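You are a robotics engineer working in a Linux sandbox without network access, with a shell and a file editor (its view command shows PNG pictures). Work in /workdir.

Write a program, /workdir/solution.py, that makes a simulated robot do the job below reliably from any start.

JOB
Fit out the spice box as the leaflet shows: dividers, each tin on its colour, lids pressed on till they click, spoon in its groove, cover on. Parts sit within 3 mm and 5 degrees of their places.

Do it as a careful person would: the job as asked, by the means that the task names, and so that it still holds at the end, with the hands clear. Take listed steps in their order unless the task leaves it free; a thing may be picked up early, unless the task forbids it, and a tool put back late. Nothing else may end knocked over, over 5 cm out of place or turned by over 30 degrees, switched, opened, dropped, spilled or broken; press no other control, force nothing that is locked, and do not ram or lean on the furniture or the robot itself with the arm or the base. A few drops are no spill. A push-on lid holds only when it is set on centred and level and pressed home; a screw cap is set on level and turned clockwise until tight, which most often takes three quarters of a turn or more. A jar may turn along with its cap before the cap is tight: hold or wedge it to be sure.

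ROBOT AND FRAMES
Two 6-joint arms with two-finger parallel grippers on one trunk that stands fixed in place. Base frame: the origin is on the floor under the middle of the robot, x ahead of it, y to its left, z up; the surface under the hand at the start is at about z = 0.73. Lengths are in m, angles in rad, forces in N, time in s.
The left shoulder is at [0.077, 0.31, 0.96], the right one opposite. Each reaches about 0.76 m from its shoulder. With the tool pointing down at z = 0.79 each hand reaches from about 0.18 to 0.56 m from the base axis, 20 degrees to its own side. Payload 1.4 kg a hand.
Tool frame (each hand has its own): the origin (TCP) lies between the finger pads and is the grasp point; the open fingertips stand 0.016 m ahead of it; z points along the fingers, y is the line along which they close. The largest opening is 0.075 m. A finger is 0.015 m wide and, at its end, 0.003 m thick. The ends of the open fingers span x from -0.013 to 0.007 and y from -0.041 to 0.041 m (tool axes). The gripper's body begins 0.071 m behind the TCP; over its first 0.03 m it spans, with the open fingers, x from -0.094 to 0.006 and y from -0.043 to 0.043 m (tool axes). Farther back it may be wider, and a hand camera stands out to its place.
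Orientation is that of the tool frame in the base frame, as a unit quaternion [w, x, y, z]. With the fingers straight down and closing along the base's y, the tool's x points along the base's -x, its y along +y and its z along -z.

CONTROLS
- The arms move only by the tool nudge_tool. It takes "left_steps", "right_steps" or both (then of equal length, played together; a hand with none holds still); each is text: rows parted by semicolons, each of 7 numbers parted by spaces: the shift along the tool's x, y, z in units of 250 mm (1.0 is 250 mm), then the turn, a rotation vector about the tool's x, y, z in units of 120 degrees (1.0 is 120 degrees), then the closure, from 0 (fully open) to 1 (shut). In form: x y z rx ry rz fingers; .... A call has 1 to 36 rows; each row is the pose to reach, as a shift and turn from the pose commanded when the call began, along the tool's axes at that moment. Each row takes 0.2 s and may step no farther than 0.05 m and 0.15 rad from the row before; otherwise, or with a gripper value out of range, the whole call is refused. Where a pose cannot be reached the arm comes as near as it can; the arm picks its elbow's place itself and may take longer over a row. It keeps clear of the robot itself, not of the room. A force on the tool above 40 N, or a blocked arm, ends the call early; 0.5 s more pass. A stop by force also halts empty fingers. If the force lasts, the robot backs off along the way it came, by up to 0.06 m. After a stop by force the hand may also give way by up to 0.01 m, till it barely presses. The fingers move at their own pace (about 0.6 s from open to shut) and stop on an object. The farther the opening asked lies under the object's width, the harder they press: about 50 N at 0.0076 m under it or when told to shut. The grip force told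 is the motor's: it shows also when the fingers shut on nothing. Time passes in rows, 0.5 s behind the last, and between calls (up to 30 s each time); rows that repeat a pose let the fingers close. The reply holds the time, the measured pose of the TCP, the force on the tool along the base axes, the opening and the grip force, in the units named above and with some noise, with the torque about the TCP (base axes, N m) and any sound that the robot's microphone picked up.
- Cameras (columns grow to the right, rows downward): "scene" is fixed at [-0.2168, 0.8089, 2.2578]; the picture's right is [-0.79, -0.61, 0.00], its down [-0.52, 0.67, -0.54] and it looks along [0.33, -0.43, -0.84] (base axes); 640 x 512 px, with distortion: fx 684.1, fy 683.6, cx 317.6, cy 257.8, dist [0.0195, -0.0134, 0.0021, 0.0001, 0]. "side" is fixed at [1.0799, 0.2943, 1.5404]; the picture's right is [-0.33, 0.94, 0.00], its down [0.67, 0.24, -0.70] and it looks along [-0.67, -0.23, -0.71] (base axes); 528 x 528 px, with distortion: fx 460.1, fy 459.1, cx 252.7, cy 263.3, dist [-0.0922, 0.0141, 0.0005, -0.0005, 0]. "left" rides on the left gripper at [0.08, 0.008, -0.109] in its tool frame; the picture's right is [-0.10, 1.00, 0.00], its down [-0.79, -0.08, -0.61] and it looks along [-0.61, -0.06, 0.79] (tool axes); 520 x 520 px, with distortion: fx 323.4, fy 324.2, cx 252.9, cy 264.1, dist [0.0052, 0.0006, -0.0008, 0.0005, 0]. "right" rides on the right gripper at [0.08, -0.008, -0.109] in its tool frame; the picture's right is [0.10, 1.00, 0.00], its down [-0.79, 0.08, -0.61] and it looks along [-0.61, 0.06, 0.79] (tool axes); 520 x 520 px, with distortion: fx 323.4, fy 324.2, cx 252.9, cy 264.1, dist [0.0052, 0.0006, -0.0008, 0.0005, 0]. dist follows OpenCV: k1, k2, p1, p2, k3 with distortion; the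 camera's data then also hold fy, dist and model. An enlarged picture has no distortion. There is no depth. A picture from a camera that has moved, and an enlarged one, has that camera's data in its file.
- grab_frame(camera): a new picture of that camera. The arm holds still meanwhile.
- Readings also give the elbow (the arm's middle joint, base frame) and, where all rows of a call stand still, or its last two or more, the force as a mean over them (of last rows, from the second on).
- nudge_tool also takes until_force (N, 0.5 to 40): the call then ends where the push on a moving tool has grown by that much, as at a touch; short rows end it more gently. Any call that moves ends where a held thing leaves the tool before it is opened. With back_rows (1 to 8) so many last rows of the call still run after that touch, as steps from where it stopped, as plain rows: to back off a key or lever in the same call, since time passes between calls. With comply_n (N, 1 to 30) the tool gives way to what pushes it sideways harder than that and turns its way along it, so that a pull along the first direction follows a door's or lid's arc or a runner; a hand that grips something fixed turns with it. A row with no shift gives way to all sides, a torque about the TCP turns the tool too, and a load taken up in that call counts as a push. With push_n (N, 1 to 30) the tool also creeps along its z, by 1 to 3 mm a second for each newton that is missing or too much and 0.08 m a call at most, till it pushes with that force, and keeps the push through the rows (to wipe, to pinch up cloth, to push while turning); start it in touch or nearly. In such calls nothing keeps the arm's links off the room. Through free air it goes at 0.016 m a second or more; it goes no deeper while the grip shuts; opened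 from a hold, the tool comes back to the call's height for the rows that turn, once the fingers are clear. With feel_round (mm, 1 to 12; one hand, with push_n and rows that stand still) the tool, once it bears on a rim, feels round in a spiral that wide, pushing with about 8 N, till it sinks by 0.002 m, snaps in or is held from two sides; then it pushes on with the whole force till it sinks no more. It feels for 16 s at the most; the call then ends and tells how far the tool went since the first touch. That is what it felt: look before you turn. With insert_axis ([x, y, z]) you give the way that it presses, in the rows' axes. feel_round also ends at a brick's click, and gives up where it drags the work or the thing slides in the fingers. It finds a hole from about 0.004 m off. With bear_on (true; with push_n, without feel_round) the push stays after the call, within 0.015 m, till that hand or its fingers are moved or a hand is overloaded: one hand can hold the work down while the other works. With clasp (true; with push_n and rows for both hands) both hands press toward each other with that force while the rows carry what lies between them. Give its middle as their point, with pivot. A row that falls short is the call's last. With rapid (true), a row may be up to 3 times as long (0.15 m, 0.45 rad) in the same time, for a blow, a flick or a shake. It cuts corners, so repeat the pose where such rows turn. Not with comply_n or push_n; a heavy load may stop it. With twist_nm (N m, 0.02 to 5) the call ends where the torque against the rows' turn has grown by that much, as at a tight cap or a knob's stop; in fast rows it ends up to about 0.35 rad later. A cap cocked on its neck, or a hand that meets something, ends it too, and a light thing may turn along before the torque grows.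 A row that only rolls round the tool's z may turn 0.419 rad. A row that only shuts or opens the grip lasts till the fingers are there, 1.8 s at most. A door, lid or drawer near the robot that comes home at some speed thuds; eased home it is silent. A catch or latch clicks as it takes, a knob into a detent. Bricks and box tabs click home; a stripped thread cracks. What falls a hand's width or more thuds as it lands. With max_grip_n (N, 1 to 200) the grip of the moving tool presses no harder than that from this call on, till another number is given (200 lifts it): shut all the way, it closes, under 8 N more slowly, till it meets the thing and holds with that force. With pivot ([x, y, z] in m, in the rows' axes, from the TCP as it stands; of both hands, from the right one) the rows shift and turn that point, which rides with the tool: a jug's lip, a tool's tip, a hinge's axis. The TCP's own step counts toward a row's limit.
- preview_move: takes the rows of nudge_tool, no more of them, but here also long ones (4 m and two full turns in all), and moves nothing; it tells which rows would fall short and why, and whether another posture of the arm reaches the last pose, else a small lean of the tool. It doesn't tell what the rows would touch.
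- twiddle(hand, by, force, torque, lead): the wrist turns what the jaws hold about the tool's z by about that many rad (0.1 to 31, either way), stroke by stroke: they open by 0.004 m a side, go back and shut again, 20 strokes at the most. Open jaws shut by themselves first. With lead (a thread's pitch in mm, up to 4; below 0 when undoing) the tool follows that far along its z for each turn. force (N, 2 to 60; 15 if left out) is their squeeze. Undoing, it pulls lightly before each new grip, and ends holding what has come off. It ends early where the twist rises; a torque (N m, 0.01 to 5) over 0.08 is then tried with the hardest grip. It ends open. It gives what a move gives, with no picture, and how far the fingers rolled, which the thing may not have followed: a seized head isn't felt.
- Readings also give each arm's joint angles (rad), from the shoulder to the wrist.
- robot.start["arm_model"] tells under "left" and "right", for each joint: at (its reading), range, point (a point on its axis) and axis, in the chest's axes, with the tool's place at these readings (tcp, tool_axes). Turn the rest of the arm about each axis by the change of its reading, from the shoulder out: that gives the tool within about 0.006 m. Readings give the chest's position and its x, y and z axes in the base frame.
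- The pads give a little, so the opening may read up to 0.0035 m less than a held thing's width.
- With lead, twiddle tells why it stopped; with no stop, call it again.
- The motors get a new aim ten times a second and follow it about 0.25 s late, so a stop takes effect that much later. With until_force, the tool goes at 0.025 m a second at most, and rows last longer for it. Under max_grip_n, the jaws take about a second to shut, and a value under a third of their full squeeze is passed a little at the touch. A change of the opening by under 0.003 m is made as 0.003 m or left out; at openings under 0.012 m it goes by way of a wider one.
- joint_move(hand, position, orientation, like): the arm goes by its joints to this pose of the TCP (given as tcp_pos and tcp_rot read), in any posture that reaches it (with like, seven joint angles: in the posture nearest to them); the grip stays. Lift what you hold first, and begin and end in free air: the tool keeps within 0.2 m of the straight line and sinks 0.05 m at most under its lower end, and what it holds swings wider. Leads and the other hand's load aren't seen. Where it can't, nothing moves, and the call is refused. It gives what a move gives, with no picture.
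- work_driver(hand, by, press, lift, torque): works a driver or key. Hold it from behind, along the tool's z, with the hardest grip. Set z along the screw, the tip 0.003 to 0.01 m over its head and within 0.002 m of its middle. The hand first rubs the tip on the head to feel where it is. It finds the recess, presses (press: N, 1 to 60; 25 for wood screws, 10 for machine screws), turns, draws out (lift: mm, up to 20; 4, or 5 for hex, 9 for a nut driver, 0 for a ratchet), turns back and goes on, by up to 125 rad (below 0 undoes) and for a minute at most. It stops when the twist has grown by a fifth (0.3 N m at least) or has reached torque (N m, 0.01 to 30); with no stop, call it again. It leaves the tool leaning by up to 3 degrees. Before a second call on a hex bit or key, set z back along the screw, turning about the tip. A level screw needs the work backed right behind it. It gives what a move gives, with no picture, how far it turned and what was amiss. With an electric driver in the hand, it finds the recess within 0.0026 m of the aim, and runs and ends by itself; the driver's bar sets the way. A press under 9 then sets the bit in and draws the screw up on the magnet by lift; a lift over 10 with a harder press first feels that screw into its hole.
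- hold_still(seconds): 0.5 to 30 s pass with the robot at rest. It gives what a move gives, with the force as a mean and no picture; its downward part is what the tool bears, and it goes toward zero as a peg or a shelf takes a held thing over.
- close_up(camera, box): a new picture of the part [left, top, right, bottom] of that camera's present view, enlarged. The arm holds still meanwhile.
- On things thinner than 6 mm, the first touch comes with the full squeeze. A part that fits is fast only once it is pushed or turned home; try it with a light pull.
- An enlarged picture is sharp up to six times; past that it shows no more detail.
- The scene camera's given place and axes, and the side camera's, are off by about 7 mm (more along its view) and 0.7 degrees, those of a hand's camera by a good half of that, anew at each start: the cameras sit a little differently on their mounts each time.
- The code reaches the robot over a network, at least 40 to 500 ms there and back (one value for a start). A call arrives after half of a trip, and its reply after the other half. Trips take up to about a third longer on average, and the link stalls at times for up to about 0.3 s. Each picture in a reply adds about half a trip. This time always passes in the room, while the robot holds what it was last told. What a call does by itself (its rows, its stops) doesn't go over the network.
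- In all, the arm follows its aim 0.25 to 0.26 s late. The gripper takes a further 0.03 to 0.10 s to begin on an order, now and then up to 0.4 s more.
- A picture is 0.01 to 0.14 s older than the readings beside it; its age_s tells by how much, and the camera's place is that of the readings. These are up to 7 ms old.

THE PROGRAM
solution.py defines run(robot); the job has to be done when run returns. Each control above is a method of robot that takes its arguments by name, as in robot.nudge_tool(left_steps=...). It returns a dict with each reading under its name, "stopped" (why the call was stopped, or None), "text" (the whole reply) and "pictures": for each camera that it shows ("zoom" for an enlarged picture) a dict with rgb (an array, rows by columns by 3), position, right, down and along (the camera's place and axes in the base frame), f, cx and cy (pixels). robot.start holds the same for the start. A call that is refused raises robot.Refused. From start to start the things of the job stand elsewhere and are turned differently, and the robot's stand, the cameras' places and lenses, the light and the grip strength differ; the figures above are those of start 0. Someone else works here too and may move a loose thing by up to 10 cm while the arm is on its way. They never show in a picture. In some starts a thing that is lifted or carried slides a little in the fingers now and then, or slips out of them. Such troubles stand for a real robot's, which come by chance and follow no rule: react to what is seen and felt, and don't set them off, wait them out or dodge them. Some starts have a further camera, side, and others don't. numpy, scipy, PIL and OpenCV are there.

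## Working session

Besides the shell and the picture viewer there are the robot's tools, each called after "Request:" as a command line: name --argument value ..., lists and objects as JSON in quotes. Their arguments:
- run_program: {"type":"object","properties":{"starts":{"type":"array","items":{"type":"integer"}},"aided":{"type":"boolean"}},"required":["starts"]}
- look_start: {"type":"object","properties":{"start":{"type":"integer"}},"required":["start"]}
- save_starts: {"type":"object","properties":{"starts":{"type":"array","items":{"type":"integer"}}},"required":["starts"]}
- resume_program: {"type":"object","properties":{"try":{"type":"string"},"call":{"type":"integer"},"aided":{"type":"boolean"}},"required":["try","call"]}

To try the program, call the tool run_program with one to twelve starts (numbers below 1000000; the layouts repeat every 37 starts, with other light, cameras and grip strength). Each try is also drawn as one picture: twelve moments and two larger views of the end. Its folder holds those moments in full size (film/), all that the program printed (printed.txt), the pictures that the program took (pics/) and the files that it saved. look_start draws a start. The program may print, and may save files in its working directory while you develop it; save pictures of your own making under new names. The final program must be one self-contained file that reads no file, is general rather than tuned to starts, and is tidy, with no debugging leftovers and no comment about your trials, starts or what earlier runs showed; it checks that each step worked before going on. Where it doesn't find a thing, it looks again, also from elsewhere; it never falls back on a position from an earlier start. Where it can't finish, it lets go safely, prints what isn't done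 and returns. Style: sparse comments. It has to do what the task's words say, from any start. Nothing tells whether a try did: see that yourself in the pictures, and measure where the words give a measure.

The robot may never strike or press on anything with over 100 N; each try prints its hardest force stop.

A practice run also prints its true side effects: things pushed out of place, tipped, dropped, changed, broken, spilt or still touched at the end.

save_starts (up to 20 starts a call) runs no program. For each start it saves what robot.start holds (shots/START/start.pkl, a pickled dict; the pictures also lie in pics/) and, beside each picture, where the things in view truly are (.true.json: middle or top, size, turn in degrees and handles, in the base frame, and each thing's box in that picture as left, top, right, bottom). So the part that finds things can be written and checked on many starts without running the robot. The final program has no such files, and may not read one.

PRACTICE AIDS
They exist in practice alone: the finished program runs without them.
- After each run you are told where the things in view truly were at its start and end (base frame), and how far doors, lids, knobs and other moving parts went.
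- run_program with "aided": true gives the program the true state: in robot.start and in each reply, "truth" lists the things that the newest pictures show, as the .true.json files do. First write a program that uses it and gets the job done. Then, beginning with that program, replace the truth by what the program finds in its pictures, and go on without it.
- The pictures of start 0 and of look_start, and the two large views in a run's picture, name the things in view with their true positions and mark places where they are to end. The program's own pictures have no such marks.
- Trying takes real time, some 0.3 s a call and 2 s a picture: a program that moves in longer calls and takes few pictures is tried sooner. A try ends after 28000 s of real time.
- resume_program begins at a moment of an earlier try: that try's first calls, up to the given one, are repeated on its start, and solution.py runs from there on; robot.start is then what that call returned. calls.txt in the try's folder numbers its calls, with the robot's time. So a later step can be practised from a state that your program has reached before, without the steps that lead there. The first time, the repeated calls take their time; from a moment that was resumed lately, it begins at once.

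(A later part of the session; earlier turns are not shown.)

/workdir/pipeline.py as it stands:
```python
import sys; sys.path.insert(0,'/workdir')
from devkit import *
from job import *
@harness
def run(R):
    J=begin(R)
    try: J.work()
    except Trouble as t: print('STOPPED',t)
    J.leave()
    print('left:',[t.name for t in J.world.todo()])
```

```bash
cd /workdir && cp pipeline.py solution.py && ./py build.py && timeout 500 ./py dry.py 0 2>&1 | tail -8
```

```text
2541 lines; longest 134
0     for spot in self.spots(thing):
                ~~~~~~~~~~^^^^^^^
  File "/workdir/src/job.py", line 257, in spots
    xy = xy[cKDTree(self.clutter).query(xy)[0] > thing.radius + 0.01]
            ~~~~~~~^^^^^^^^^^^^^^
  File "scipy/spatial/_ckdtree.pyx", line 556, in scipy.spatial._ckdtree.cKDTree.__init__
ValueError: data must be of shape (n, m), where there are n points of dimension m
lon:Lf5 sho:Lf20 sho:Lf15 7s
```

```bash
cd /workdir && grep -n "bare" dry.py; sed -i 's/\.bare *= *[^;]*\(;\|$\)/.clutter=np.array([[0.,0.]])\1/' dry.py; grep -n "clutter" dry.py;  timeout 500 ./py dry.py 0 2>&1 | tail -8
```

```text
8:    W.box.put(B); W.find_room(vs); P=Plan(vs); J.bare=P.bare()
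8:    W.box.put(B); W.find_room(vs); P=Plan(vs); J.clutter=np.array([[0.,0.]])
0     for spot in self.spots(thing):
                ~~~~~~~~~~^^^^^^^
  File "/workdir/src/job.py", line 257, in spots
    xy = xy[cKDTree(self.clutter).query(xy)[0] > thing.radius + 0.01]
            ~~~~~~~^^^^^^^^^^^^^^
  File "scipy/spatial/_ckdtree.pyx", line 556, in scipy.spatial._ckdtree.cKDTree.__init__
ValueError: data must be of shape (n, m), where there are n points of dimension m
lon:Lf5 sho:Lf20 sho:Lf15 7s
```

```bash
cd /workdir && cat dry.py
```

```text
"""dry run of solution.py on a recorded survey, with a perfect arm and perfect fits: finds plain bugs"""
import sys; sys.path.insert(0,'/workdir')
from off import *; import devkit, job, fit, things, runpy, os, time
def make(run):
    A,V,T,B,G=loadcal(run); log=pickle.load(open(run+'/log.pkl','rb')); s=Stub(); s.start=log[0][2]; J=Job(s); W=J.world
    for a in J.arms: a.errors,a.mount=A[a.name].errors,A[a.name].mount
    vs=[v for v in V if v.n==0 or v.opening<.01]+[v for v in V if v.n and v.opening>.07][::2]
    W.box.put(B); W.find_room(vs); P=Plan(vs); J.clutter=np.array([[0.,0.]])
    for t in [W.cover,W.rack,*sorted(W.tins,key=lambda t:'black' in t.name),*W.lids,W.spoon]: W.locate(t,P)
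    J.start0=s.start; J.link.robot=None; return J
def dry(J):
    P=loadpic('/workdir/runs/012_start0/pics/018_left.png')
    class Fake:
        Refused=KeyboardInterrupt; start=dict(J.link.last); last=dict(J.link.last,stopped=None,text=''); width=0
        def put(s,h,T):
            q=np.zeros(7); q[JOINTS]=[a for a in J.arms if a.name==h][0].chain.joints(T)
            s.last=dict(s.last,**{h+'_tcp_pos':list(T[:3,3]),h+'_tcp_rot':to_quat(T[:3,:3]),h+'_joint angles':list(q)})
        def nudge_tool(s,**k):
            for h in('left','right'):
                if h+'_steps' in k:
                    r=np.array(k[h+'_steps'].split(';')[-1].split(),float); s.put(h,frame(s.last[h+'_tcp_pos'],from_quat(s.last[h+'_tcp_rot']))@twist(r[:6]*ROW))
                    s.last[h+'_opening']=max(.075*(1-r[6]),Fake.width); s.last["heard"]="snap"
            return s.last
        def hold_still(s,**k): return s.last
        def preview_move(s,**k): return {'text':'every row is in reach'}
        def joint_move(s,hand,position,orientation,like): s.put(hand,frame(position,from_quat(orientation))); return s.last
        def grab_frame(s,camera,**k):
            T=frame(s.last[camera+'_tcp_pos'],from_quat(s.last[camera+'_tcp_rot']))@MOUNT[camera]
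            p=dict(P,position=T[:3,3],right=T[:3,0],down=T[:3,1],along=T[:3,2]); return {'pictures':{camera:p,'zoom':p}}
        close_up=grab_frame
    pick=Job.pick
    def p2(s,trip): Fake.width=trip.grasp.width-.001; return pick(s,trip)
    def fake(s,views,shape,guess,sigma,*a,**k): assert len(sigma)==6; s.T,s.support,s.count,s.spread,s.info=guess,1.,100,np.full(6,1e-4),np.eye(6)*1e8
    def beg(R): J.link.robot=R; devkit.refresh(J); Job.after=lambda *a:None; return J
    init=Fit.__init__; Job.pick=p2; Fit.__init__=fake; devkit.checkpoint=lambda *a:None; devkit.begin=beg
    job.snap=lambda *a:None; os.chdir('/workdir/tmp'); open('notes.txt','w'); t0=time.time(); runpy.run_path('/workdir/solution.py')['run'](Fake())
    print(' '.join(l.split()[0][:3]+':'+(lambda w:w[0][0].upper()+w[1][0]+w[5])(l[max(l.find(' left '),l.find(' right ')):].split()) for l in open('notes.txt') if ' cost ' in l),'%.0fs'%(time.time()-t0))
    Job.pick=pick; Fit.__init__=init
if __name__=='__main__':
    for n in sys.argv[1:] or ['0']:
        f=f'/workdir/tmp/dry{n}.pkl'
        if not os.path.exists(f): pickle.dump(make([r for r in RUNS if r.endswith('start'+n)][0]),open(f,'wb'))
        print(n,end=' '); dry(pickle.load(open(f,'rb')))
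```

```bash
cd /workdir && sed -i 's/def beg(R): J.link.robot=R; devkit.refresh(J);/def beg(R): J.link.robot=R; devkit.refresh(J); J.clutter=np.array([[0.,0.]]);/' dry.py && timeout 500 ./py dry.py 0 2>&1 | tail -8
```

```text
0 STOPPED the cover could not be put in its place
left: ['cover']
lon:Lf5 sho:Lf20 sho:Lf15 red:Rr5 red:Lf25 yel:Lf20 gre:Lf20 blu:Lf15 bla:Rr5 bla:Lf10 pur:Rr5 pur:Lf10 lid:Rr5 lid:Lf5 lid:Lf15 lid:Rr10 lid:Lf25 lid:Lf30 lid:Rr25 lid:Lf20 lid:Rr40 lid:Lf20 spo:Lf0 cov:Lf0 cov:Lf0 cov:Lf0 cov:Lf0 cov:Lf0 cov:Lf0 cov:Lf0 cov:Lf0 cov:Lf0 cov:Lf0 cov:Lf0 cov:Lf0 cov:Lf0 cov:Lf0 cov:Lf0 cov:Lf0 cov:Lf0 cov:Lf0 cov:Lf0 cov:Lf0 cov:Lf0 cov:Lf0 cov:Lf0 cov:Lf0 126s
```

Request:
run_program --starts '[60,50,76,42,44,46,47,52,54]' --aided true

```text
start 60: the program ran to its end; ended at 2193 s after 985 calls; force stops 7, the hardest at 73 N; side effects: none; picture: runs/047_start60/film.png
truly, at the start (base frame, m): spice box middle [0.498, 0.08, 0.749], turned 88.0 degrees; long divider middle [0.434, 0.36, 0.749], turned -88.0 degrees; short divider middle [0.4, 0.359, 0.749], turned -88.0 degrees; short divider middle [0.366, 0.357, 0.749], turned -88.0 degrees; cardamom tin middle [0.351, -0.349, 0.751], turned -56.0 degrees; ginger tin middle [0.439, -0.205, 0.751], turned -7.0 degrees; cinnamon tin middle [0.368, -0.236, 0.751], turned 7.0 degrees; cloves tin middle [0.524, -0.265, 0.751], turned 50.0 degrees; pepper tin middle [0.493, -0.341, 0.751], turned 10.0 degrees; fennel tin middle [0.438, -0.083, 0.751], turned -87.0 degrees; steel spice spoon middle [0.362, -0.061, 0.733], turned -84.0 degrees; spice box cover middle [0.565, 0.368, 0.768], turned 89.0 degrees; tin lid middle [0.571, -0.071, 0.742], turned 18.0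 degrees; tin lid middle [0.658, 0.043, 0.742], turned 86.0 degrees; tin lid middle [0.791, -0.277, 0.742], turned 33.0 degrees; tin lid middle [0.669, -0.027, 0.742], turned 91.0 degrees
truly, at the end (base frame, m): spice box middle [0.498, 0.08, 0.749], turned 88.0 degrees; long divider middle [0.48, 0.081, 0.753], turned 88.0 degrees; short divider middle [0.481, 0.111, 0.753], turned 178.0 degrees; short divider middle [0.479, 0.05, 0.753], turned 178.0 degrees; cloves tin middle [0.508, 0.019, 0.761], turned 94.0 degrees; pepper tin middle [0.511, 0.079, 0.761], turned 81.0 degrees; fennel tin middle [0.512, 0.139, 0.761], turned -82.0 degrees; steel spice spoon middle [0.56, 0.077, 0.763], turned 88.0 degrees; spice box cover middle [0.499, 0.079, 0.798], turned 88.0 degrees; tin lid middle [0.45, 0.082, 0.787], turned 31.0 degrees; tin lid middle [0.451, 0.142, 0.787], turned 69.0 degrees; tin lid middle [0.512, 0.139, 0.787], turned -137.0 degrees; tin lid middle [0.449, 0.021, 0.787], turned -171.0 degrees; tin lid middle [0.511, 0.079, 0.787], turned 49.0 degrees; divider rack middle [0.4, 0.358, 0.737], turned -88.0 degrees; spoon rest middle [0.375, 0.089, 0.735], turned -90.0 degrees
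S@41 d0@83 d1@112 d2@151 t3@181 t4@212 t5@236 t6@276 t7@322 t8@355 l10@388 l9@429 l10@450 l11@501 l12@559 l10@580 l13@665 l14@886 s15@954 c16@983 left: []

start 50: the program ran to its end; ended at 1952 s after 1036 calls; force stops 0; side effects: none; picture: runs/047_start50/film.png
truly, at the start (base frame, m): spice box middle [0.491, 0.13, 0.749], turned 160.0 degrees; long divider middle [0.373, 0.416, 0.749], turned -79.0 degrees; short divider middle [0.34, 0.409, 0.749], turned -79.0 degrees; short divider middle [0.307, 0.402, 0.749], turned -79.0 degrees; cardamom tin middle [0.626, -0.052, 0.751], turned 149.0 degrees; ginger tin middle [0.322, 0.032, 0.751], turned -10.0 degrees; cinnamon tin middle [0.42, -0.123, 0.751], turned 116.0 degrees; cloves tin middle [0.466, -0.28, 0.751], turned 3.0 degrees; pepper tin middle [0.329, -0.061, 0.751], turned -143.0 degrees; fennel tin middle [0.421, -0.036, 0.751], turned -45.0 degrees; steel spice spoon middle [0.322, 0.247, 0.739], turned 110.0 degrees; spice box cover middle [0.527, 0.379, 0.768], turned 0.0 degrees; tin lid middle [0.512, -0.036, 0.742], turned 2.0 degrees; tin lid middle [0.661, -0.288, 0.742], turned -150.0 degrees; tin lid middle [0.479, -0.203, 0.742], turned -96.0 degrees; tin lid middle [0.761, -0.068, 0.742], turned 150.0 degrees
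truly, at the end (base frame, m): spice box middle [0.491, 0.13, 0.749], turned 160.0 degrees; long divider middle [0.485, 0.113, 0.753], turned 160.0 degrees; short divider middle [0.457, 0.123, 0.753], turned 70.0 degrees; short divider middle [0.514, 0.103, 0.753], turned -110.0 degrees; cardamom tin middle [0.531, 0.064, 0.761], turned 159.0 degrees; ginger tin middle [0.474, 0.084, 0.761], turned 104.0 degrees; pepper tin middle [0.496, 0.142, 0.761], turned -163.0 degrees; fennel tin middle [0.439, 0.16, 0.761], turned -65.0 degrees; steel spice spoon middle [0.514, 0.185, 0.763], turned 160.0 degrees; spice box cover middle [0.493, 0.131, 0.798], turned 160.0 degrees; tin lid middle [0.496, 0.142, 0.787], turned 12.0 degrees; tin lid middle [0.531, 0.064, 0.787], turned -78.0 degrees; tin lid middle [0.474, 0.084, 0.787], turned 49.0 degrees; tin lid middle [0.552, 0.122, 0.787], turned -142.0 degrees; tin lid middle [0.418, 0.105, 0.787], turned -90.0 degrees; tin lid middle [0.439, 0.16, 0.787], turned -16.0 degrees
S@41 d0@71 d1@108 d2@141 t3@181 t4@211 t5@252 t6@281 t7@311 t8@371 l11@407 l9@445 l10@528 l12@626 l13@682 l9@700 l14@942 s15@987 l13@1010 c16@1034 left: []

start 76: the program ran to its end; ended at 1423 s after 799 calls; force stops 0; side effects: none; picture: runs/047_start76/film.png
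truly, at the start (base frame, m): spice box middle [0.377, 0.14, 0.749], turned -90.0 degrees; long divider middle [0.359, 0.451, 0.749], turned -67.0 degrees; short divider middle [0.328, 0.438, 0.749], turned -67.0 degrees; short divider middle [0.297, 0.424, 0.749], turned -67.0 degrees; cardamom tin middle [0.573, -0.213, 0.751], turned 155.0 degrees; ginger tin middle [0.181, -0.108, 0.751], turned 129.0 degrees; cinnamon tin middle [0.191, 0.007, 0.751], turned 16.0 degrees; cloves tin middle [0.339, -0.122, 0.751], turned -8.0 degrees; pepper tin middle [0.242, -0.325, 0.751], turned -89.0 degrees; fennel tin middle [0.329, -0.216, 0.751], turned 3.0 degrees; steel spice spoon middle [0.227, 0.284, 0.733], turned 110.0 degrees; spice box cover middle [0.558, 0.491, 0.768], turned 90.0 degrees; tin lid middle [0.352, -0.047, 0.742], turned -109.0 degrees; tin lid middle [0.445, -0.109, 0.742], turned -142.0 degrees; tin lid middle [0.273, -0.037, 0.742], turned -107.0 degrees; tin lid middle [0.491, -0.015, 0.742], turned 30.0 degrees
truly, at the end (base frame, m): spice box middle [0.377, 0.14, 0.749], turned -90.0 degrees; long divider middle [0.395, 0.14, 0.753], turned 90.0 degrees; short divider middle [0.395, 0.11, 0.753], turned 180.0 degrees; short divider middle [0.395, 0.17, 0.753], turned -180.0 degrees; cardamom tin middle [0.426, 0.199, 0.761], turned -116.0 degrees; ginger tin middle [0.425, 0.139, 0.761], turned 178.0 degrees; cinnamon tin middle [0.424, 0.082, 0.761], turned -87.0 degrees; cloves tin middle [0.363, 0.2, 0.761], turned 36.0 degrees; pepper tin middle [0.365, 0.139, 0.761], turned 44.0 degrees; fennel tin middle [0.365, 0.082, 0.761], turned 30.0 degrees; steel spice spoon middle [0.317, 0.141, 0.763], turned -90.0 degrees; spice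 box cover middle [0.376, 0.141, 0.798], turned 90.0 degrees; tin lid middle [0.426, 0.199, 0.787], turned -79.0 degrees; tin lid middle [0.424, 0.082, 0.787], turned -126.0 degrees; tin lid middle [0.363, 0.2, 0.787], turned -64.0 degrees; tin lid middle [0.425, 0.139, 0.787], turned 30.0 degrees
S@41 d0@69 d1@99 d2@125 t3@156 t4@206 t5@248 t6@277 t7@306 t8@338 l9@378 l10@467 l11@519 t3@542 l12@606 l13@641 l14@694 s15@750 l9@774 c16@797 left: []

start 42: the program ran to its end; ended at 1585 s after 805 calls; force stops 0; side effects: none; picture: runs/047_start42/film.png
truly, at the start (base frame, m): spice box middle [0.473, 0.16, 0.749], turned -96.0 degrees; long divider middle [0.325, 0.288, 0.749], turned -73.0 degrees; short divider middle [0.292, 0.279, 0.749], turned -73.0 degrees; short divider middle [0.26, 0.269, 0.749], turned -73.0 degrees; cardamom tin middle [0.275, -0.311, 0.751], turned -150.0 degrees; ginger tin middle [0.256, -0.001, 0.751], turned 146.0 degrees; cinnamon tin middle [0.381, -0.163, 0.751], turned 91.0 degrees; cloves tin middle [0.398, -0.277, 0.751], turned 118.0 degrees; pepper tin middle [0.274, -0.173, 0.751], turned -116.0 degrees; fennel tin middle [0.347, -0.014, 0.751], turned -60.0 degrees; steel spice spoon middle [0.308, 0.105, 0.733], turned 60.0 degrees; spice box cover middle [0.478, 0.406, 0.768], turned -95.0 degrees; tin lid middle [0.454, -0.123, 0.742], turned -155.0 degrees; tin lid middle [0.659, -0.147, 0.742], turned -122.0 degrees; tin lid middle [0.45, -0.024, 0.742], turned -48.0 degrees; tin lid middle [0.546, -0.014, 0.742], turned 87.0 degrees
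truly, at the end (base frame, m): spice box middle [0.473, 0.16, 0.749], turned -96.0 degrees; long divider middle [0.491, 0.158, 0.753], turned -96.0 degrees; short divider middle [0.488, 0.129, 0.753], turned -6.0 degrees; short divider middle [0.494, 0.188, 0.753], turned -7.0 degrees; cardamom tin middle [0.528, 0.215, 0.761], turned 7.0 degrees; ginger tin middle [0.521, 0.155, 0.761], turned -145.0 degrees; cinnamon tin middle [0.514, 0.095, 0.761], turned 110.0 degrees; pepper tin middle [0.462, 0.162, 0.761], turned -92.0 degrees; fennel tin middle [0.455, 0.102, 0.761], turned -69.0 degrees; steel spice spoon middle [0.412, 0.167, 0.763], turned -97.0 degrees; spice box cover middle [0.472, 0.161, 0.798], turned -96.0 degrees; tin lid middle [0.528, 0.215, 0.787], turned -118.0 degrees; tin lid middle [0.514, 0.095, 0.787], turned -99.0 degrees; tin lid middle [0.469, 0.222, 0.787], turned -9.0 degrees; tin lid middle [0.521, 0.155, 0.787], turned 80.0 degrees; tin lid middle [0.462, 0.162, 0.787], turned -26.0 degrees
S@41 d0@77 d1@103 d2@134 t3@178 t4@215 t5@251 t4@307 t3@352 t5@379 t6@399 t7@435 t8@471 l9@512 l10@547 l11@582 l12@617 l13@665 l14@698 s15@778 c16@803 left: []

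start 44: the program ran to its end; ended at 1486 s after 763 calls; force stops 0; side effects: none; picture: runs/047_start44/film.png
truly, at the start (base frame, m): spice box middle [0.422, 0.081, 0.749], turned -91.0 degrees; long divider middle [0.326, 0.34, 0.749], turned -93.0 degrees; short divider middle [0.292, 0.342, 0.749], turned -93.0 degrees; short divider middle [0.258, 0.343, 0.749], turned -93.0 degrees; cardamom tin middle [0.544, -0.075, 0.751], turned 96.0 degrees; ginger tin middle [0.283, -0.016, 0.751], turned -25.0 degrees; cinnamon tin middle [0.271, -0.231, 0.751], turned 18.0 degrees; cloves tin middle [0.346, -0.348, 0.751], turned 19.0 degrees; pepper tin middle [0.295, -0.106, 0.751], turned 71.0 degrees; fennel tin middle [0.465, -0.106, 0.751], turned 73.0 degrees; steel spice spoon middle [0.271, 0.18, 0.739], turned -91.0 degrees; spice box cover middle [0.479, 0.325, 0.768], turned -84.0 degrees; tin lid middle [0.555, -0.004, 0.742], turned -2.0 degrees; tin lid middle [0.345, -0.219, 0.742], turned -91.0 degrees; tin lid middle [0.548, -0.154, 0.742], turned -28.0 degrees; tin lid middle [0.65, -0.269, 0.742], turned -67.0 degrees
truly, at the end (base frame, m): spice box middle [0.422, 0.081, 0.749], turned -91.0 degrees; long divider middle [0.44, 0.08, 0.753], turned 89.0 degrees; short divider middle [0.439, 0.051, 0.753], turned 179.0 degrees; short divider middle [0.44, 0.11, 0.753], turned 179.0 degrees; cardamom tin middle [0.472, 0.14, 0.761], turned -104.0 degrees; ginger tin middle [0.47, 0.08, 0.761], turned -12.0 degrees; cinnamon tin middle [0.468, 0.021, 0.761], turned 5.0 degrees; cloves tin middle [0.412, 0.141, 0.761], turned 108.0 degrees; pepper tin middle [0.41, 0.081, 0.761], turned 157.0 degrees; fennel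 tin middle [0.408, 0.021, 0.761], turned 87.0 degrees; steel spice spoon middle [0.362, 0.083, 0.763], turned -91.0 degrees; spice box cover middle [0.421, 0.082, 0.798], turned -91.0 degrees; tin lid middle [0.472, 0.14, 0.787], turned 13.0 degrees; tin lid middle [0.408, 0.021, 0.787], turned 45.0 degrees; tin lid middle [0.468, 0.021, 0.787], turned 8.0 degrees; tin lid middle [0.47, 0.08, 0.787], turned -23.0 degrees
S@41 d0@71 d1@106 d2@141 t3@166 t4@207 t5@291 t4@308 t6@334 t7@359 t8@400 l9@440 l10@534 l11@568 l12@597 l9@617 l13@647 l14@681 s15@716 c16@761 left: []

start 46: the program ran to its end; ended at 1449 s after 757 calls; force stops 0; side effects: none; picture: runs/047_start46/film.png
truly, at the start (base frame, m): spice box middle [0.485, 0.14, 0.749], turned -93.0 degrees; long divider middle [0.4, 0.407, 0.749], turned -98.0 degrees; short divider middle [0.366, 0.411, 0.749], turned -98.0 degrees; short divider middle [0.333, 0.416, 0.749], turned -98.0 degrees; cardamom tin middle [0.612, -0.316, 0.751], turned -9.0 degrees; ginger tin middle [0.316, -0.022, 0.751], turned -56.0 degrees; cinnamon tin middle [0.597, -0.032, 0.751], turned 133.0 degrees; cloves tin middle [0.509, -0.027, 0.751], turned -59.0 degrees; pepper tin middle [0.371, -0.154, 0.751], turned -114.0 degrees; fennel tin middle [0.399, -0.039, 0.751], turned -77.0 degrees; steel spice spoon middle [0.312, 0.27, 0.733], turned -47.0 degrees; spice box cover middle [0.53, 0.419, 0.768], turned -91.0 degrees; tin lid middle [0.687, -0.221, 0.742], turned 71.0 degrees; tin lid middle [0.657, -0.143, 0.742], turned -90.0 degrees; tin lid middle [0.489, -0.239, 0.742], turned -65.0 degrees; tin lid middle [0.387, -0.241, 0.742], turned 72.0 degrees
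truly, at the end (base frame, m): spice box middle [0.485, 0.14, 0.749], turned -93.0 degrees; long divider middle [0.503, 0.139, 0.753], turned 87.0 degrees; short divider middle [0.502, 0.109, 0.753], turned 177.0 degrees; short divider middle [0.505, 0.17, 0.753], turned 177.0 degrees; cardamom tin middle [0.537, 0.197, 0.761], turned 30.0 degrees; ginger tin middle [0.534, 0.138, 0.761], turned -14.0 degrees; cinnamon tin middle [0.531, 0.078, 0.761], turned 143.0 degrees; cloves tin middle [0.476, 0.201, 0.761], turned -77.0 degrees; pepper tin middle [0.473, 0.142, 0.761], turned -71.0 degrees; fennel tin middle [0.47, 0.08, 0.761], turned -78.0 degrees; steel spice spoon middle [0.423, 0.145, 0.763], turned -93.0 degrees; spice box cover middle [0.484, 0.141, 0.798], turned -93.0 degrees; tin lid middle [0.534, 0.138, 0.787], turned 143.0 degrees; tin lid middle [0.537, 0.197, 0.787], turned -124.0 degrees; tin lid middle [0.531, 0.078, 0.787], turned -23.0 degrees; tin lid middle [0.47, 0.08, 0.787], turned 100.0 degrees
S@41 d0@68 d1@97 d2@132 t3@180 t4@220 t5@263 t6@294 t7@334 t8@360 l9@411 l10@446 l9@468 l11@520 l12@572 l13@618 l14@672 s15@705 l11@727 c16@755 left: []

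start 47: the program ran to its end; ended at 1259 s after 684 calls; force stops 0; side effects: none; picture: runs/047_start47/film.png
truly, at the start (base frame, m): spice box middle [0.456, 0.161, 0.749], turned -90.0 degrees; long divider middle [0.377, 0.395, 0.749], turned -95.0 degrees; short divider middle [0.343, 0.398, 0.749], turned -95.0 degrees; short divider middle [0.309, 0.401, 0.749], turned -95.0 degrees; cardamom tin middle [0.331, -0.12, 0.751], turned -104.0 degrees; ginger tin middle [0.613, -0.029, 0.751], turned 88.0 degrees; cinnamon tin middle [0.33, -0.236, 0.751], turned -170.0 degrees; cloves tin middle [0.575, -0.109, 0.751], turned 17.0 degrees; pepper tin middle [0.375, -0.02, 0.751], turned -75.0 degrees; fennel tin middle [0.319, 0.268, 0.751], turned 7.0 degrees; steel spice spoon middle [0.328, 0.104, 0.742], turned -101.0 degrees; spice box cover middle [0.521, 0.435, 0.768], turned -95.0 degrees; tin lid middle [0.544, -0.017, 0.742], turned -83.0 degrees; tin lid middle [0.422, -0.156, 0.742], turned -81.0 degrees; tin lid middle [0.493, -0.263, 0.742], turned -44.0 degrees; tin lid middle [0.607, 0.232, 0.742], turned -168.0 degrees
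truly, at the end (base frame, m): spice box middle [0.456, 0.161, 0.749], turned -90.0 degrees; long divider middle [0.475, 0.162, 0.753], turned 90.0 degrees; short divider middle [0.474, 0.132, 0.753], turned -180.0 degrees; short divider middle [0.474, 0.191, 0.753], turned -180.0 degrees; cardamom tin middle [0.503, 0.222, 0.761], turned -1.0 degrees; ginger tin middle [0.505, 0.163, 0.761], turned 134.0 degrees; cinnamon tin middle [0.506, 0.102, 0.761], turned -142.0 degrees; cloves tin middle [0.445, 0.221, 0.761], turned 11.0 degrees; pepper tin middle [0.445, 0.161, 0.761], turned -32.0 degrees; fennel tin middle [0.445, 0.101, 0.761], turned -25.0 degrees; steel spice spoon middle [0.397, 0.161, 0.763], turned -90.0 degrees; spice box cover middle [0.455, 0.162, 0.798], turned -90.0 degrees; tin lid middle [0.503, 0.222, 0.787], turned -83.0 degrees; tin lid middle [0.505, 0.163, 0.787], turned 83.0 degrees; tin lid middle [0.445, 0.101, 0.787], turned 1.0 degrees; tin lid middle [0.445, 0.221, 0.787], turned -169.0 degrees
S@41 d0@75 d1@105 d2@134 t3@172 t4@219 t5@259 t6@282 t7@311 t8@365 l9@415 l10@452 l11@489 l12@532 l13@567 l14@621 s15@659 c16@682 left: []

start 52: the program ran to its end; ended at 1937 s after 870 calls; force stops 0; side effects: none; picture: runs/047_start52/film.png
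truly, at the start (base frame, m): spice box middle [0.474, 0.153, 0.749], turned -86.0 degrees; long divider middle [0.344, 0.375, 0.749], turned -90.0 degrees; short divider middle [0.31, 0.375, 0.749], turned -90.0 degrees; short divider middle [0.276, 0.375, 0.749], turned -90.0 degrees; cardamom tin middle [0.483, -0.182, 0.751], turned -91.0 degrees; ginger tin middle [0.275, -0.327, 0.751], turned 157.0 degrees; cinnamon tin middle [0.283, 0.044, 0.751], turned -16.0 degrees; cloves tin middle [0.468, -0.263, 0.751], turned 56.0 degrees; pepper tin middle [0.273, -0.15, 0.751], turned -147.0 degrees; fennel tin middle [0.264, -0.033, 0.751], turned -160.0 degrees; steel spice spoon middle [0.246, 0.369, 0.733], turned 89.0 degrees; spice box cover middle [0.471, 0.406, 0.768], turned 85.0 degrees; tin lid middle [0.356, -0.017, 0.742], turned 80.0 degrees; tin lid middle [0.466, -0.004, 0.742], turned 68.0 degrees; tin lid middle [0.571, -0.147, 0.742], turned -108.0 degrees; tin lid middle [0.471, -0.081, 0.742], turned 93.0 degrees
truly, at the end (base frame, m): spice box middle [0.474, 0.153, 0.749], turned -86.0 degrees; long divider middle [0.492, 0.155, 0.753], turned 94.0 degrees; short divider middle [0.495, 0.125, 0.753], turned -176.0 degrees; short divider middle [0.49, 0.185, 0.753], turned -176.0 degrees; cardamom tin middle [0.518, 0.218, 0.761], turned 34.0 degrees; ginger tin middle [0.522, 0.157, 0.761], turned -78.0 degrees; cloves tin middle [0.458, 0.213, 0.761], turned 108.0 degrees; pepper tin middle [0.463, 0.152, 0.761], turned -96.0 degrees; fennel tin middle [0.467, 0.093, 0.761], turned -141.0 degrees; steel spice spoon middle [0.414, 0.148, 0.763], turned -86.0 degrees; spice box cover middle [0.473, 0.154, 0.798], turned 94.0 degrees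; tin lid middle [0.458, 0.213, 0.787], turned 114.0 degrees; tin lid middle [0.463, 0.152, 0.787], turned 73.0 degrees; tin lid middle [0.522, 0.157, 0.787], turned -162.0 degrees; tin lid middle [0.518, 0.218, 0.787], turned 130.0 degrees; tin lid middle [0.467, 0.093, 0.787], turned -150.0 degrees
S@41 d0@76 d1@107 d2@133 t3@163 t4@230 t5@286 t6@326 t7@365 t8@413 l9@478 l10@513 l11@560 l12@597 l13@654 l12@689 l14@754 s15@792 l12@845 c16@868 left: []

start 54: the program ran to its end; ended at 1647 s after 772 calls; force stops 0; side effects: none; picture: runs/047_start54/film.png
truly, at the start (base frame, m): spice box middle [0.523, 0.132, 0.749], turned 174.0 degrees; long divider middle [0.402, 0.412, 0.749], turned -77.0 degrees; short divider middle [0.369, 0.404, 0.749], turned -77.0 degrees; short divider middle [0.336, 0.397, 0.749], turned -77.0 degrees; cardamom tin middle [0.444, -0.283, 0.751], turned 58.0 degrees; ginger tin middle [0.372, 0.0, 0.751], turned -82.0 degrees; cinnamon tin middle [0.542, -0.343, 0.751], turned -34.0 degrees; cloves tin middle [0.338, -0.312, 0.751], turned -158.0 degrees; pepper tin middle [0.322, -0.112, 0.751], turned -141.0 degrees; fennel tin middle [0.347, -0.191, 0.751], turned 69.0 degrees; steel spice spoon middle [0.359, 0.209, 0.739], turned 53.0 degrees; spice box cover middle [0.536, 0.421, 0.768], turned -91.0 degrees; tin lid middle [0.581, -0.033, 0.742], turned 45.0 degrees; tin lid middle [0.459, -0.014, 0.742], turned 75.0 degrees; tin lid middle [0.67, -0.247, 0.742], turned 56.0 degrees; tin lid middle [0.703, -0.128, 0.742], turned 76.0 degrees
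truly, at the end (base frame, m): spice box middle [0.523, 0.132, 0.749], turned 174.0 degrees; long divider middle [0.521, 0.115, 0.753], turned 174.0 degrees; short divider middle [0.492, 0.117, 0.753], turned -96.0 degrees; short divider middle [0.552, 0.111, 0.753], turned -96.0 degrees; cardamom tin middle [0.579, 0.077, 0.761], turned 112.0 degrees; ginger tin middle [0.518, 0.084, 0.761], turned -15.0 degrees; cinnamon tin middle [0.459, 0.09, 0.761], turned 6.0 degrees; cloves tin middle [0.584, 0.137, 0.761], turned -109.0 degrees; pepper tin middle [0.524, 0.145, 0.761], turned -132.0 degrees; steel spice spoon middle [0.53, 0.193, 0.763], turned 174.0 degrees; spice box cover middle [0.524, 0.133, 0.798], turned 174.0 degrees; tin lid middle [0.524, 0.145, 0.787], turned 100.0 degrees; tin lid middle [0.466, 0.15, 0.787], turned 126.0 degrees; tin lid middle [0.579, 0.077, 0.787], turned 130.0 degrees; tin lid middle [0.518, 0.084, 0.787], turned -29.0 degrees; tin lid middle [0.459, 0.09, 0.787], turned -85.0 degrees
S@41 d0@74 d1@112 d2@142 t3@168 t4@200 t5@236 t6@286 t4@302 t7@331 t8@387 l10@424 l9@467 l11@524 l12@615 l13@665 l14@712 s15@746 c16@770 left: []
```

```bash
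cd /workdir; for d in runs/047_start*; do echo == $d; grep -E "inside|TROUBLE|SHORT|find|rake|draw" $d/notes.txt | cut -c1-150; done
```

```text
== runs/047_start42
yellow tin left inside cost 0.55 lean 15 bend 0.98 0.98 t 507.2 call 251
yellow tin left inside cost 0.55 lean 15 bend 0.98 0.98 t 524.9 call 262
yellow tin left inside cost 0.57 lean 15 bend 0.97 0.97 t 543.8 call 276
red tin left inside cost 0.60 lean 20 bend 1.08 1.08 t 643.0 call 336
green tin left inside cost 0.45 lean 15 bend 1.06 1.06 t 669.3 call 352
blue tin left inside cost 0.20 lean 10 bend 1.15 1.15 t 709.8 call 379
TROUBLE the spoon is not where it was c 711
 find spoon 0 2 0.93 0.85 False c 716
SHORT t: 1437.7
TROUBLE the left hand has lost its hold c 734
 find spoon 0 2 0.94 0.89 False c 740
== runs/047_start44
yellow tin left inside cost 0.31 lean 10 bend 1.02 1.02 t 382.6 call 190
SHORT t: 428.2
TROUBLE the right hand has lost its hold c 215
 find green tin 0 2 0.58 0.47 False c 221
SHORT t: 459.1
TROUBLE the right hand has lost its hold c 230
 find green tin 0 2 0.60 0.47 False c 236
SHORT t: 490.8
TROUBLE the right hand has lost its hold c 243
 find green tin 0 2 0.55 0.44 False c 249
yellow tin left inside cost 0.32 lean 10 bend 1.02 1.02 t 589.0 call 291
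TROUBLE the lid of the purple tin does not click c 477
lid of the purple tin left inside cost 0.16 lean 0 bend 1.29 1.29 t 1005.6 call 504
lid of the blue tin left inside cost 0.32 lean 10 bend 1.17 1.17 t 1160.7 call 597
SHORT t: 1403.1
TROUBLE the left hand has lost its hold c 728
 find cover 0 2 0.77 0.64 False c 736
== runs/047_start46
lid of the blue tin left inside cost 0.40 lean 10 bend 1.06 1.06 t 860.9 call 446
lid of the red tin left inside cost 0.93 lean 20 bend 0.96 0.96 t 1356.1 call 705
== runs/047_start47
SHORT t: 623.7
TROUBLE the left hand has lost its hold c 334
 find purple tin 0 2 0.64 0.53 False c 340
== runs/047_start50
SHORT t: 291.9
TROUBLE the left hand has lost its hold c 148
 find red tin 0 2 0.61 0.46 False c 156
SHORT t: 635.4
TROUBLE the left hand has lost its hold c 333
 find purple tin 0 2 0.70 0.58 False c 341
lid of the yellow tin left inside cost 0.42 lean 10 bend 1.04 1.04 t 941.2 call 503
TROUBLE the lid of the blue tin is not where it was c 548
 find lid of the blue tin 0 2 0.97 0.91 False c 553
lid of the blue tin left inside cost 0.19 lean 0 bend 1.20 1.20 t 1104.7 call 599
lid of the red tin left inside cost 0.19 lean 5 bend 1.32 1.32 t 1239.5 call 682
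spoon right rake cost 14.24 lean 46 bend 2.47 0.00 t 1307.5 call 719
 draw lid of the purple tin right cost 7.11 r 0.746 [   0.4 -123.2    0. ]
 find lid of the purple tin 0 2 0.83 0.61 False c 755
spoon right rake cost 7.49 lean 40 bend 1.88 0.00 t 1388.7 call 755
 draw lid of the purple tin right cost 3.28 r 0.718 [-75.2  94.3   0. ]
 find lid of the purple tin 0 2 0.82 0.62 False c 790
spoon right rake cost 5.69 lean 32 bend 1.72 0.00 t 1465.9 call 790
 draw lid of the purple tin right cost 3.66 r 0.713 [ -48.2 -110.6    0. ]
 find lid of the purple tin 0 2 0.86 0.63 False c 826
spoon right rake cost 2.84 lean 32 bend 1.73 0.00 t 1544.9 call 826
 draw lid of the purple tin right cost 1.10 r 0.679 [ -58.9 -105.3    0. ]
 find lid of the purple tin 0 2 0.88 0.63 False c 861
spoon right rake cost 3.03 lean 32 bend 1.75 0.00 t 1622.9 call 861
 draw lid of the purple tin right cost 0.44 r 0.682 [-91.6 -78.5   0. ]
 find lid of the purple tin 0 2 0.86 0.63 False c 896
lid of the green tin left inside cost 1.01 lean 25 bend 1.10 1.10 t 1865.4 call 987
== runs/047_start52
yellow tin left inside cost 0.60 lean 20 bend 1.09 1.09 t 482.5 call 204
lid of the purple tin left inside cost 0.22 lean 5 bend 1.19 1.19 t 1063.2 call 458
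lid of the green tin left inside cost 0.52 lean 15 bend 1.09 1.09 t 1486.5 call 654
lid of the green tin left inside cost 0.53 lean 15 bend 1.08 1.08 t 1779.3 call 792
lid of the green tin left inside cost 0.54 lean 15 bend 1.08 1.08 t 1832.8 call 823
== runs/047_start54
SHORT t: 529.0
TROUBLE the right hand has lost its hold c 244
 find blue tin 0 2 0.68 0.52 False c 250
yellow tin left inside cost 0.61 lean 20 bend 1.07 1.07 t 623.4 call 286
SHORT t: 761.4
TROUBLE the left hand has lost its hold c 350
 find purple tin 0 2 0.67 0.57 False c 358
lid of the purple tin left inside cost 1.31 lean 25 bend 0.92 0.92 t 1270.1 call 596
TROUBLE a pose is out of the left arm's reach c 716
== runs/047_start60
TROUBLE the blue tin is not where it was c 239
 find blue tin 0 2 0.70 0.59 False c 245
lid of the green tin left inside cost 0.48 lean 15 bend 1.15 1.15 t 948.9 call 429
lid of the green tin left inside cost 0.49 lean 15 bend 1.14 1.14 t 1212.9 call 559
TROUBLE the lid of the black tin is not where it was c 640
 find lid of the black tin 0 2 0.45 0.59 True c 646
lid of the black tin left inside cost 0.44 lean 15 bend 1.03 1.03 t 1408.9 call 646
spoon right rake cost 8.71 lean 32 bend 1.75 0.00 t 1499.9 call 684
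 draw lid of the purple tin right cost inf r 0.728 None
TROUBLE the lid of the purple tin cannot be drawn nearer c 696
spoon right rake cost 8.57 lean 32 bend 1.52 0.00 t 1554.0 call 701
 draw lid of the purple tin right cost inf r 0.728 None
TROUBLE the lid of the purple tin cannot be drawn nearer c 714
spoon right rake cost 8.57 lean 32 bend 1.52 0.00 t 1600.6 call 719
 draw lid of the purple tin right cost inf r 0.728 None
TROUBLE the lid of the purple tin cannot be drawn nearer c 731
spoon right rake cost 8.57 lean 32 bend 1.52 0.00 t 1646.0 call 736
 draw lid of the purple tin right cost 5.78 r 0.728 [ -55.2 -108.8    0. ]
SHORT t: 1677.7
TROUBLE the right hand has lost its hold c 751
 find spoon 0 2 0.89 0.86 False c 757
spoon right rake cost 8.58 lean 32 bend 1.53 0.00 t 1690.5 call 757
TROUBLE the spoon is not where it was c 770
 find spoon 0 2 0.93 0.90 False c 775
spoon right rake cost 9.21 lean 40 bend 1.68 0.00 t 1735.3 call 775
 draw lid of the purple tin right cost 4.27 r 0.728 [ -55.2 -108.8    0. ]
SHORT t: 1803.7
TROUBLE stopped in row 19 (right hand): the force on the tool passed its limit at 63 N (the readings are from after the stop) (hand on the robot's bod
SHORT t: 1809.3
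TROUBLE stopped in row 4 (right hand): the force on the tool passed its limit at 73 N (the readings are from after the stop) (hand on the robot's body
SHORT t: 1814.9
TROUBLE the right arm does not get to its place c 810
SHORT t: 1820.1
TROUBLE stopped in row 4 (right hand): the force on the tool passed its limit at 63 N (the readings are from after the stop) (hand on the robot's body
SHORT t: 1825.7
TROUBLE stopped in row 4 (right hand): the force on the tool passed its limit at 63 N (the readings are from after the stop) (hand on the robot's body
SHORT t: 1831.8
TROUBLE stopped in row 4 (right hand): the force on the tool passed its limit at 64 N (the readings are from after the stop) (hand on the robot's body
SHORT t: 1837.4
TROUBLE the right arm does not get to its place c 822
SHORT t: 1842.8
TROUBLE stopped in row 4 (right hand): the force on the tool passed its limit at 61 N (the readings are from after the stop) (hand on the robot's body
SHORT t: 1848.6
TROUBLE stopped in row 4 (right hand): the force on the tool passed its limit at 66 N (the readings are from after the stop) (hand on the robot's body
SHORT t: 1854.1
SHORT t: 1856.3
 find lid of the purple tin 0 2 0.90 0.63 False c 839
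== runs/047_start76
TROUBLE the yellow tin is not where it was c 159
 find yellow tin 0 2 0.47 0.49 False c 165
yellow tin left inside cost 0.04 lean 5 bend 1.32 1.32 t 375.0 call 190
TROUBLE the lid of the blue tin is not where it was c 341
lid of the green tin left inside cost 0.16 lean 0 bend 1.27 1.27 t 805.1 call 429
 find lid of the blue tin 0 2 0.81 0.82 False c 472
lid of the blue tin left inside cost 0.16 lean 0 bend 1.30 1.30 t 915.3 call 501
red tin left inside cost 0.14 lean 10 bend 1.27 1.27 t 946.8 call 519
lid of the red tin left inside cost 0.28 lean 5 bend 1.09 1.09 t 1039.2 call 574
SHORT t: 1246.4
TROUBLE the spoon is not where it was c 710
 find spoon 0 2 0.94 0.87 False c 716
lid of the purple tin left inside cost 0.15 lean 0 bend 1.61 1.61 t 1337.2 call 750
```

```bash
cd /workdir && cat tmp/acc.py; cat tmp/tr.py
```

```text
import sys; sys.path.insert(0,'/workdir')
from devkit import *; from job import *
NAMES=dict(cinnamon='red',ginger='yellow',cardamom='green',fennel='blue',pepper='black',cloves='purple')
def recs(d):
    f=open(d+'/rec.pkl','rb'); out=[]
    while True:
        try: out.append(pickle.load(f))
        except EOFError: return out
def boxof(tr):
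    b=[t for t in tr if t['name']=='spice box']
    return None if not b else flat(*b[0]['centre'][:2],TABLE+FLOOR,np.radians(b[0]['yaw']))@flat(0,.01825)
def true_off(tr,B,kind,xy):
    c=[apply(inv(B),t['centre']) for t in tr if (t['name']=='tin lid' if kind=='lid' else t['name'].endswith(' tin') if kind=='tin' else kind in t['name'])]
    c=[p for p in c if np.hypot(*(p[:2]-xy))<.02]
    return (c[0]-np.r_[xy,{'lid':.047,'tin':.021,'spoon':.023,'divider':.013}[kind]])*1e3 if c else None
if __name__=='__main__':
  for d in sorted(glob.glob(f'/workdir/runs/{sys.argv[1]}*')):
    L=pickle.load(open(d+'/log.pkl','rb')); R=recs(d); print('==',d[-8:]); last=None; E=[]
    for r in R:
        tag,c,name,arm,seat,X,BT,sup,views,riders=r
        kind='lid' if 'lid' in name else name.split()[-1]
        tr=L[c][2].get('truth'); B=boxof(tr)
        if B is None: continue
        est=(seat@X)[:3,3]-seat[:3,3]; t=true_off(tr,B,kind,seat[:2,3])
        if tag=='rests' and kind!='divider' and t is not None:
            eye=[unit(apply(inv(BT),v[0][:3,3])) for v in views]
            f=lambda v:'%5.1f %5.1f %4.1f'%tuple(v)
            print('%-10s c%4d %s'%((kind[0]+' '+name.replace('lid of the ',''))[:10],c,arm[0]),'obs',f(last[0]),'true',f(last[1]) if last[1] is not None else '','| rests',f(est*1e3),'true',f(t),'| err %5.1f %5.1f'%tuple(est[:2]*1e3-t[:2]),'%.2f'%sup)
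        last=est*1e3,t
    print('eyes',np.round(eye,1).tolist())
import sys,pickle,numpy as np
run,name,a,b=sys.argv[1],sys.argv[2],int(sys.argv[3]),int(sys.argv[4])
L=pickle.load(open(f'/workdir/runs/{run}/log.pkl','rb')); last=None
for i in range(a,min(b+1,len(L))):
    r=L[i][2]; t=[(x['centre'],x['yaw'],x['tilt']) for x in r.get('truth',[]) if name in x['name']]
    if t and t!=last: print(i,L[i][0],t); last=t
```

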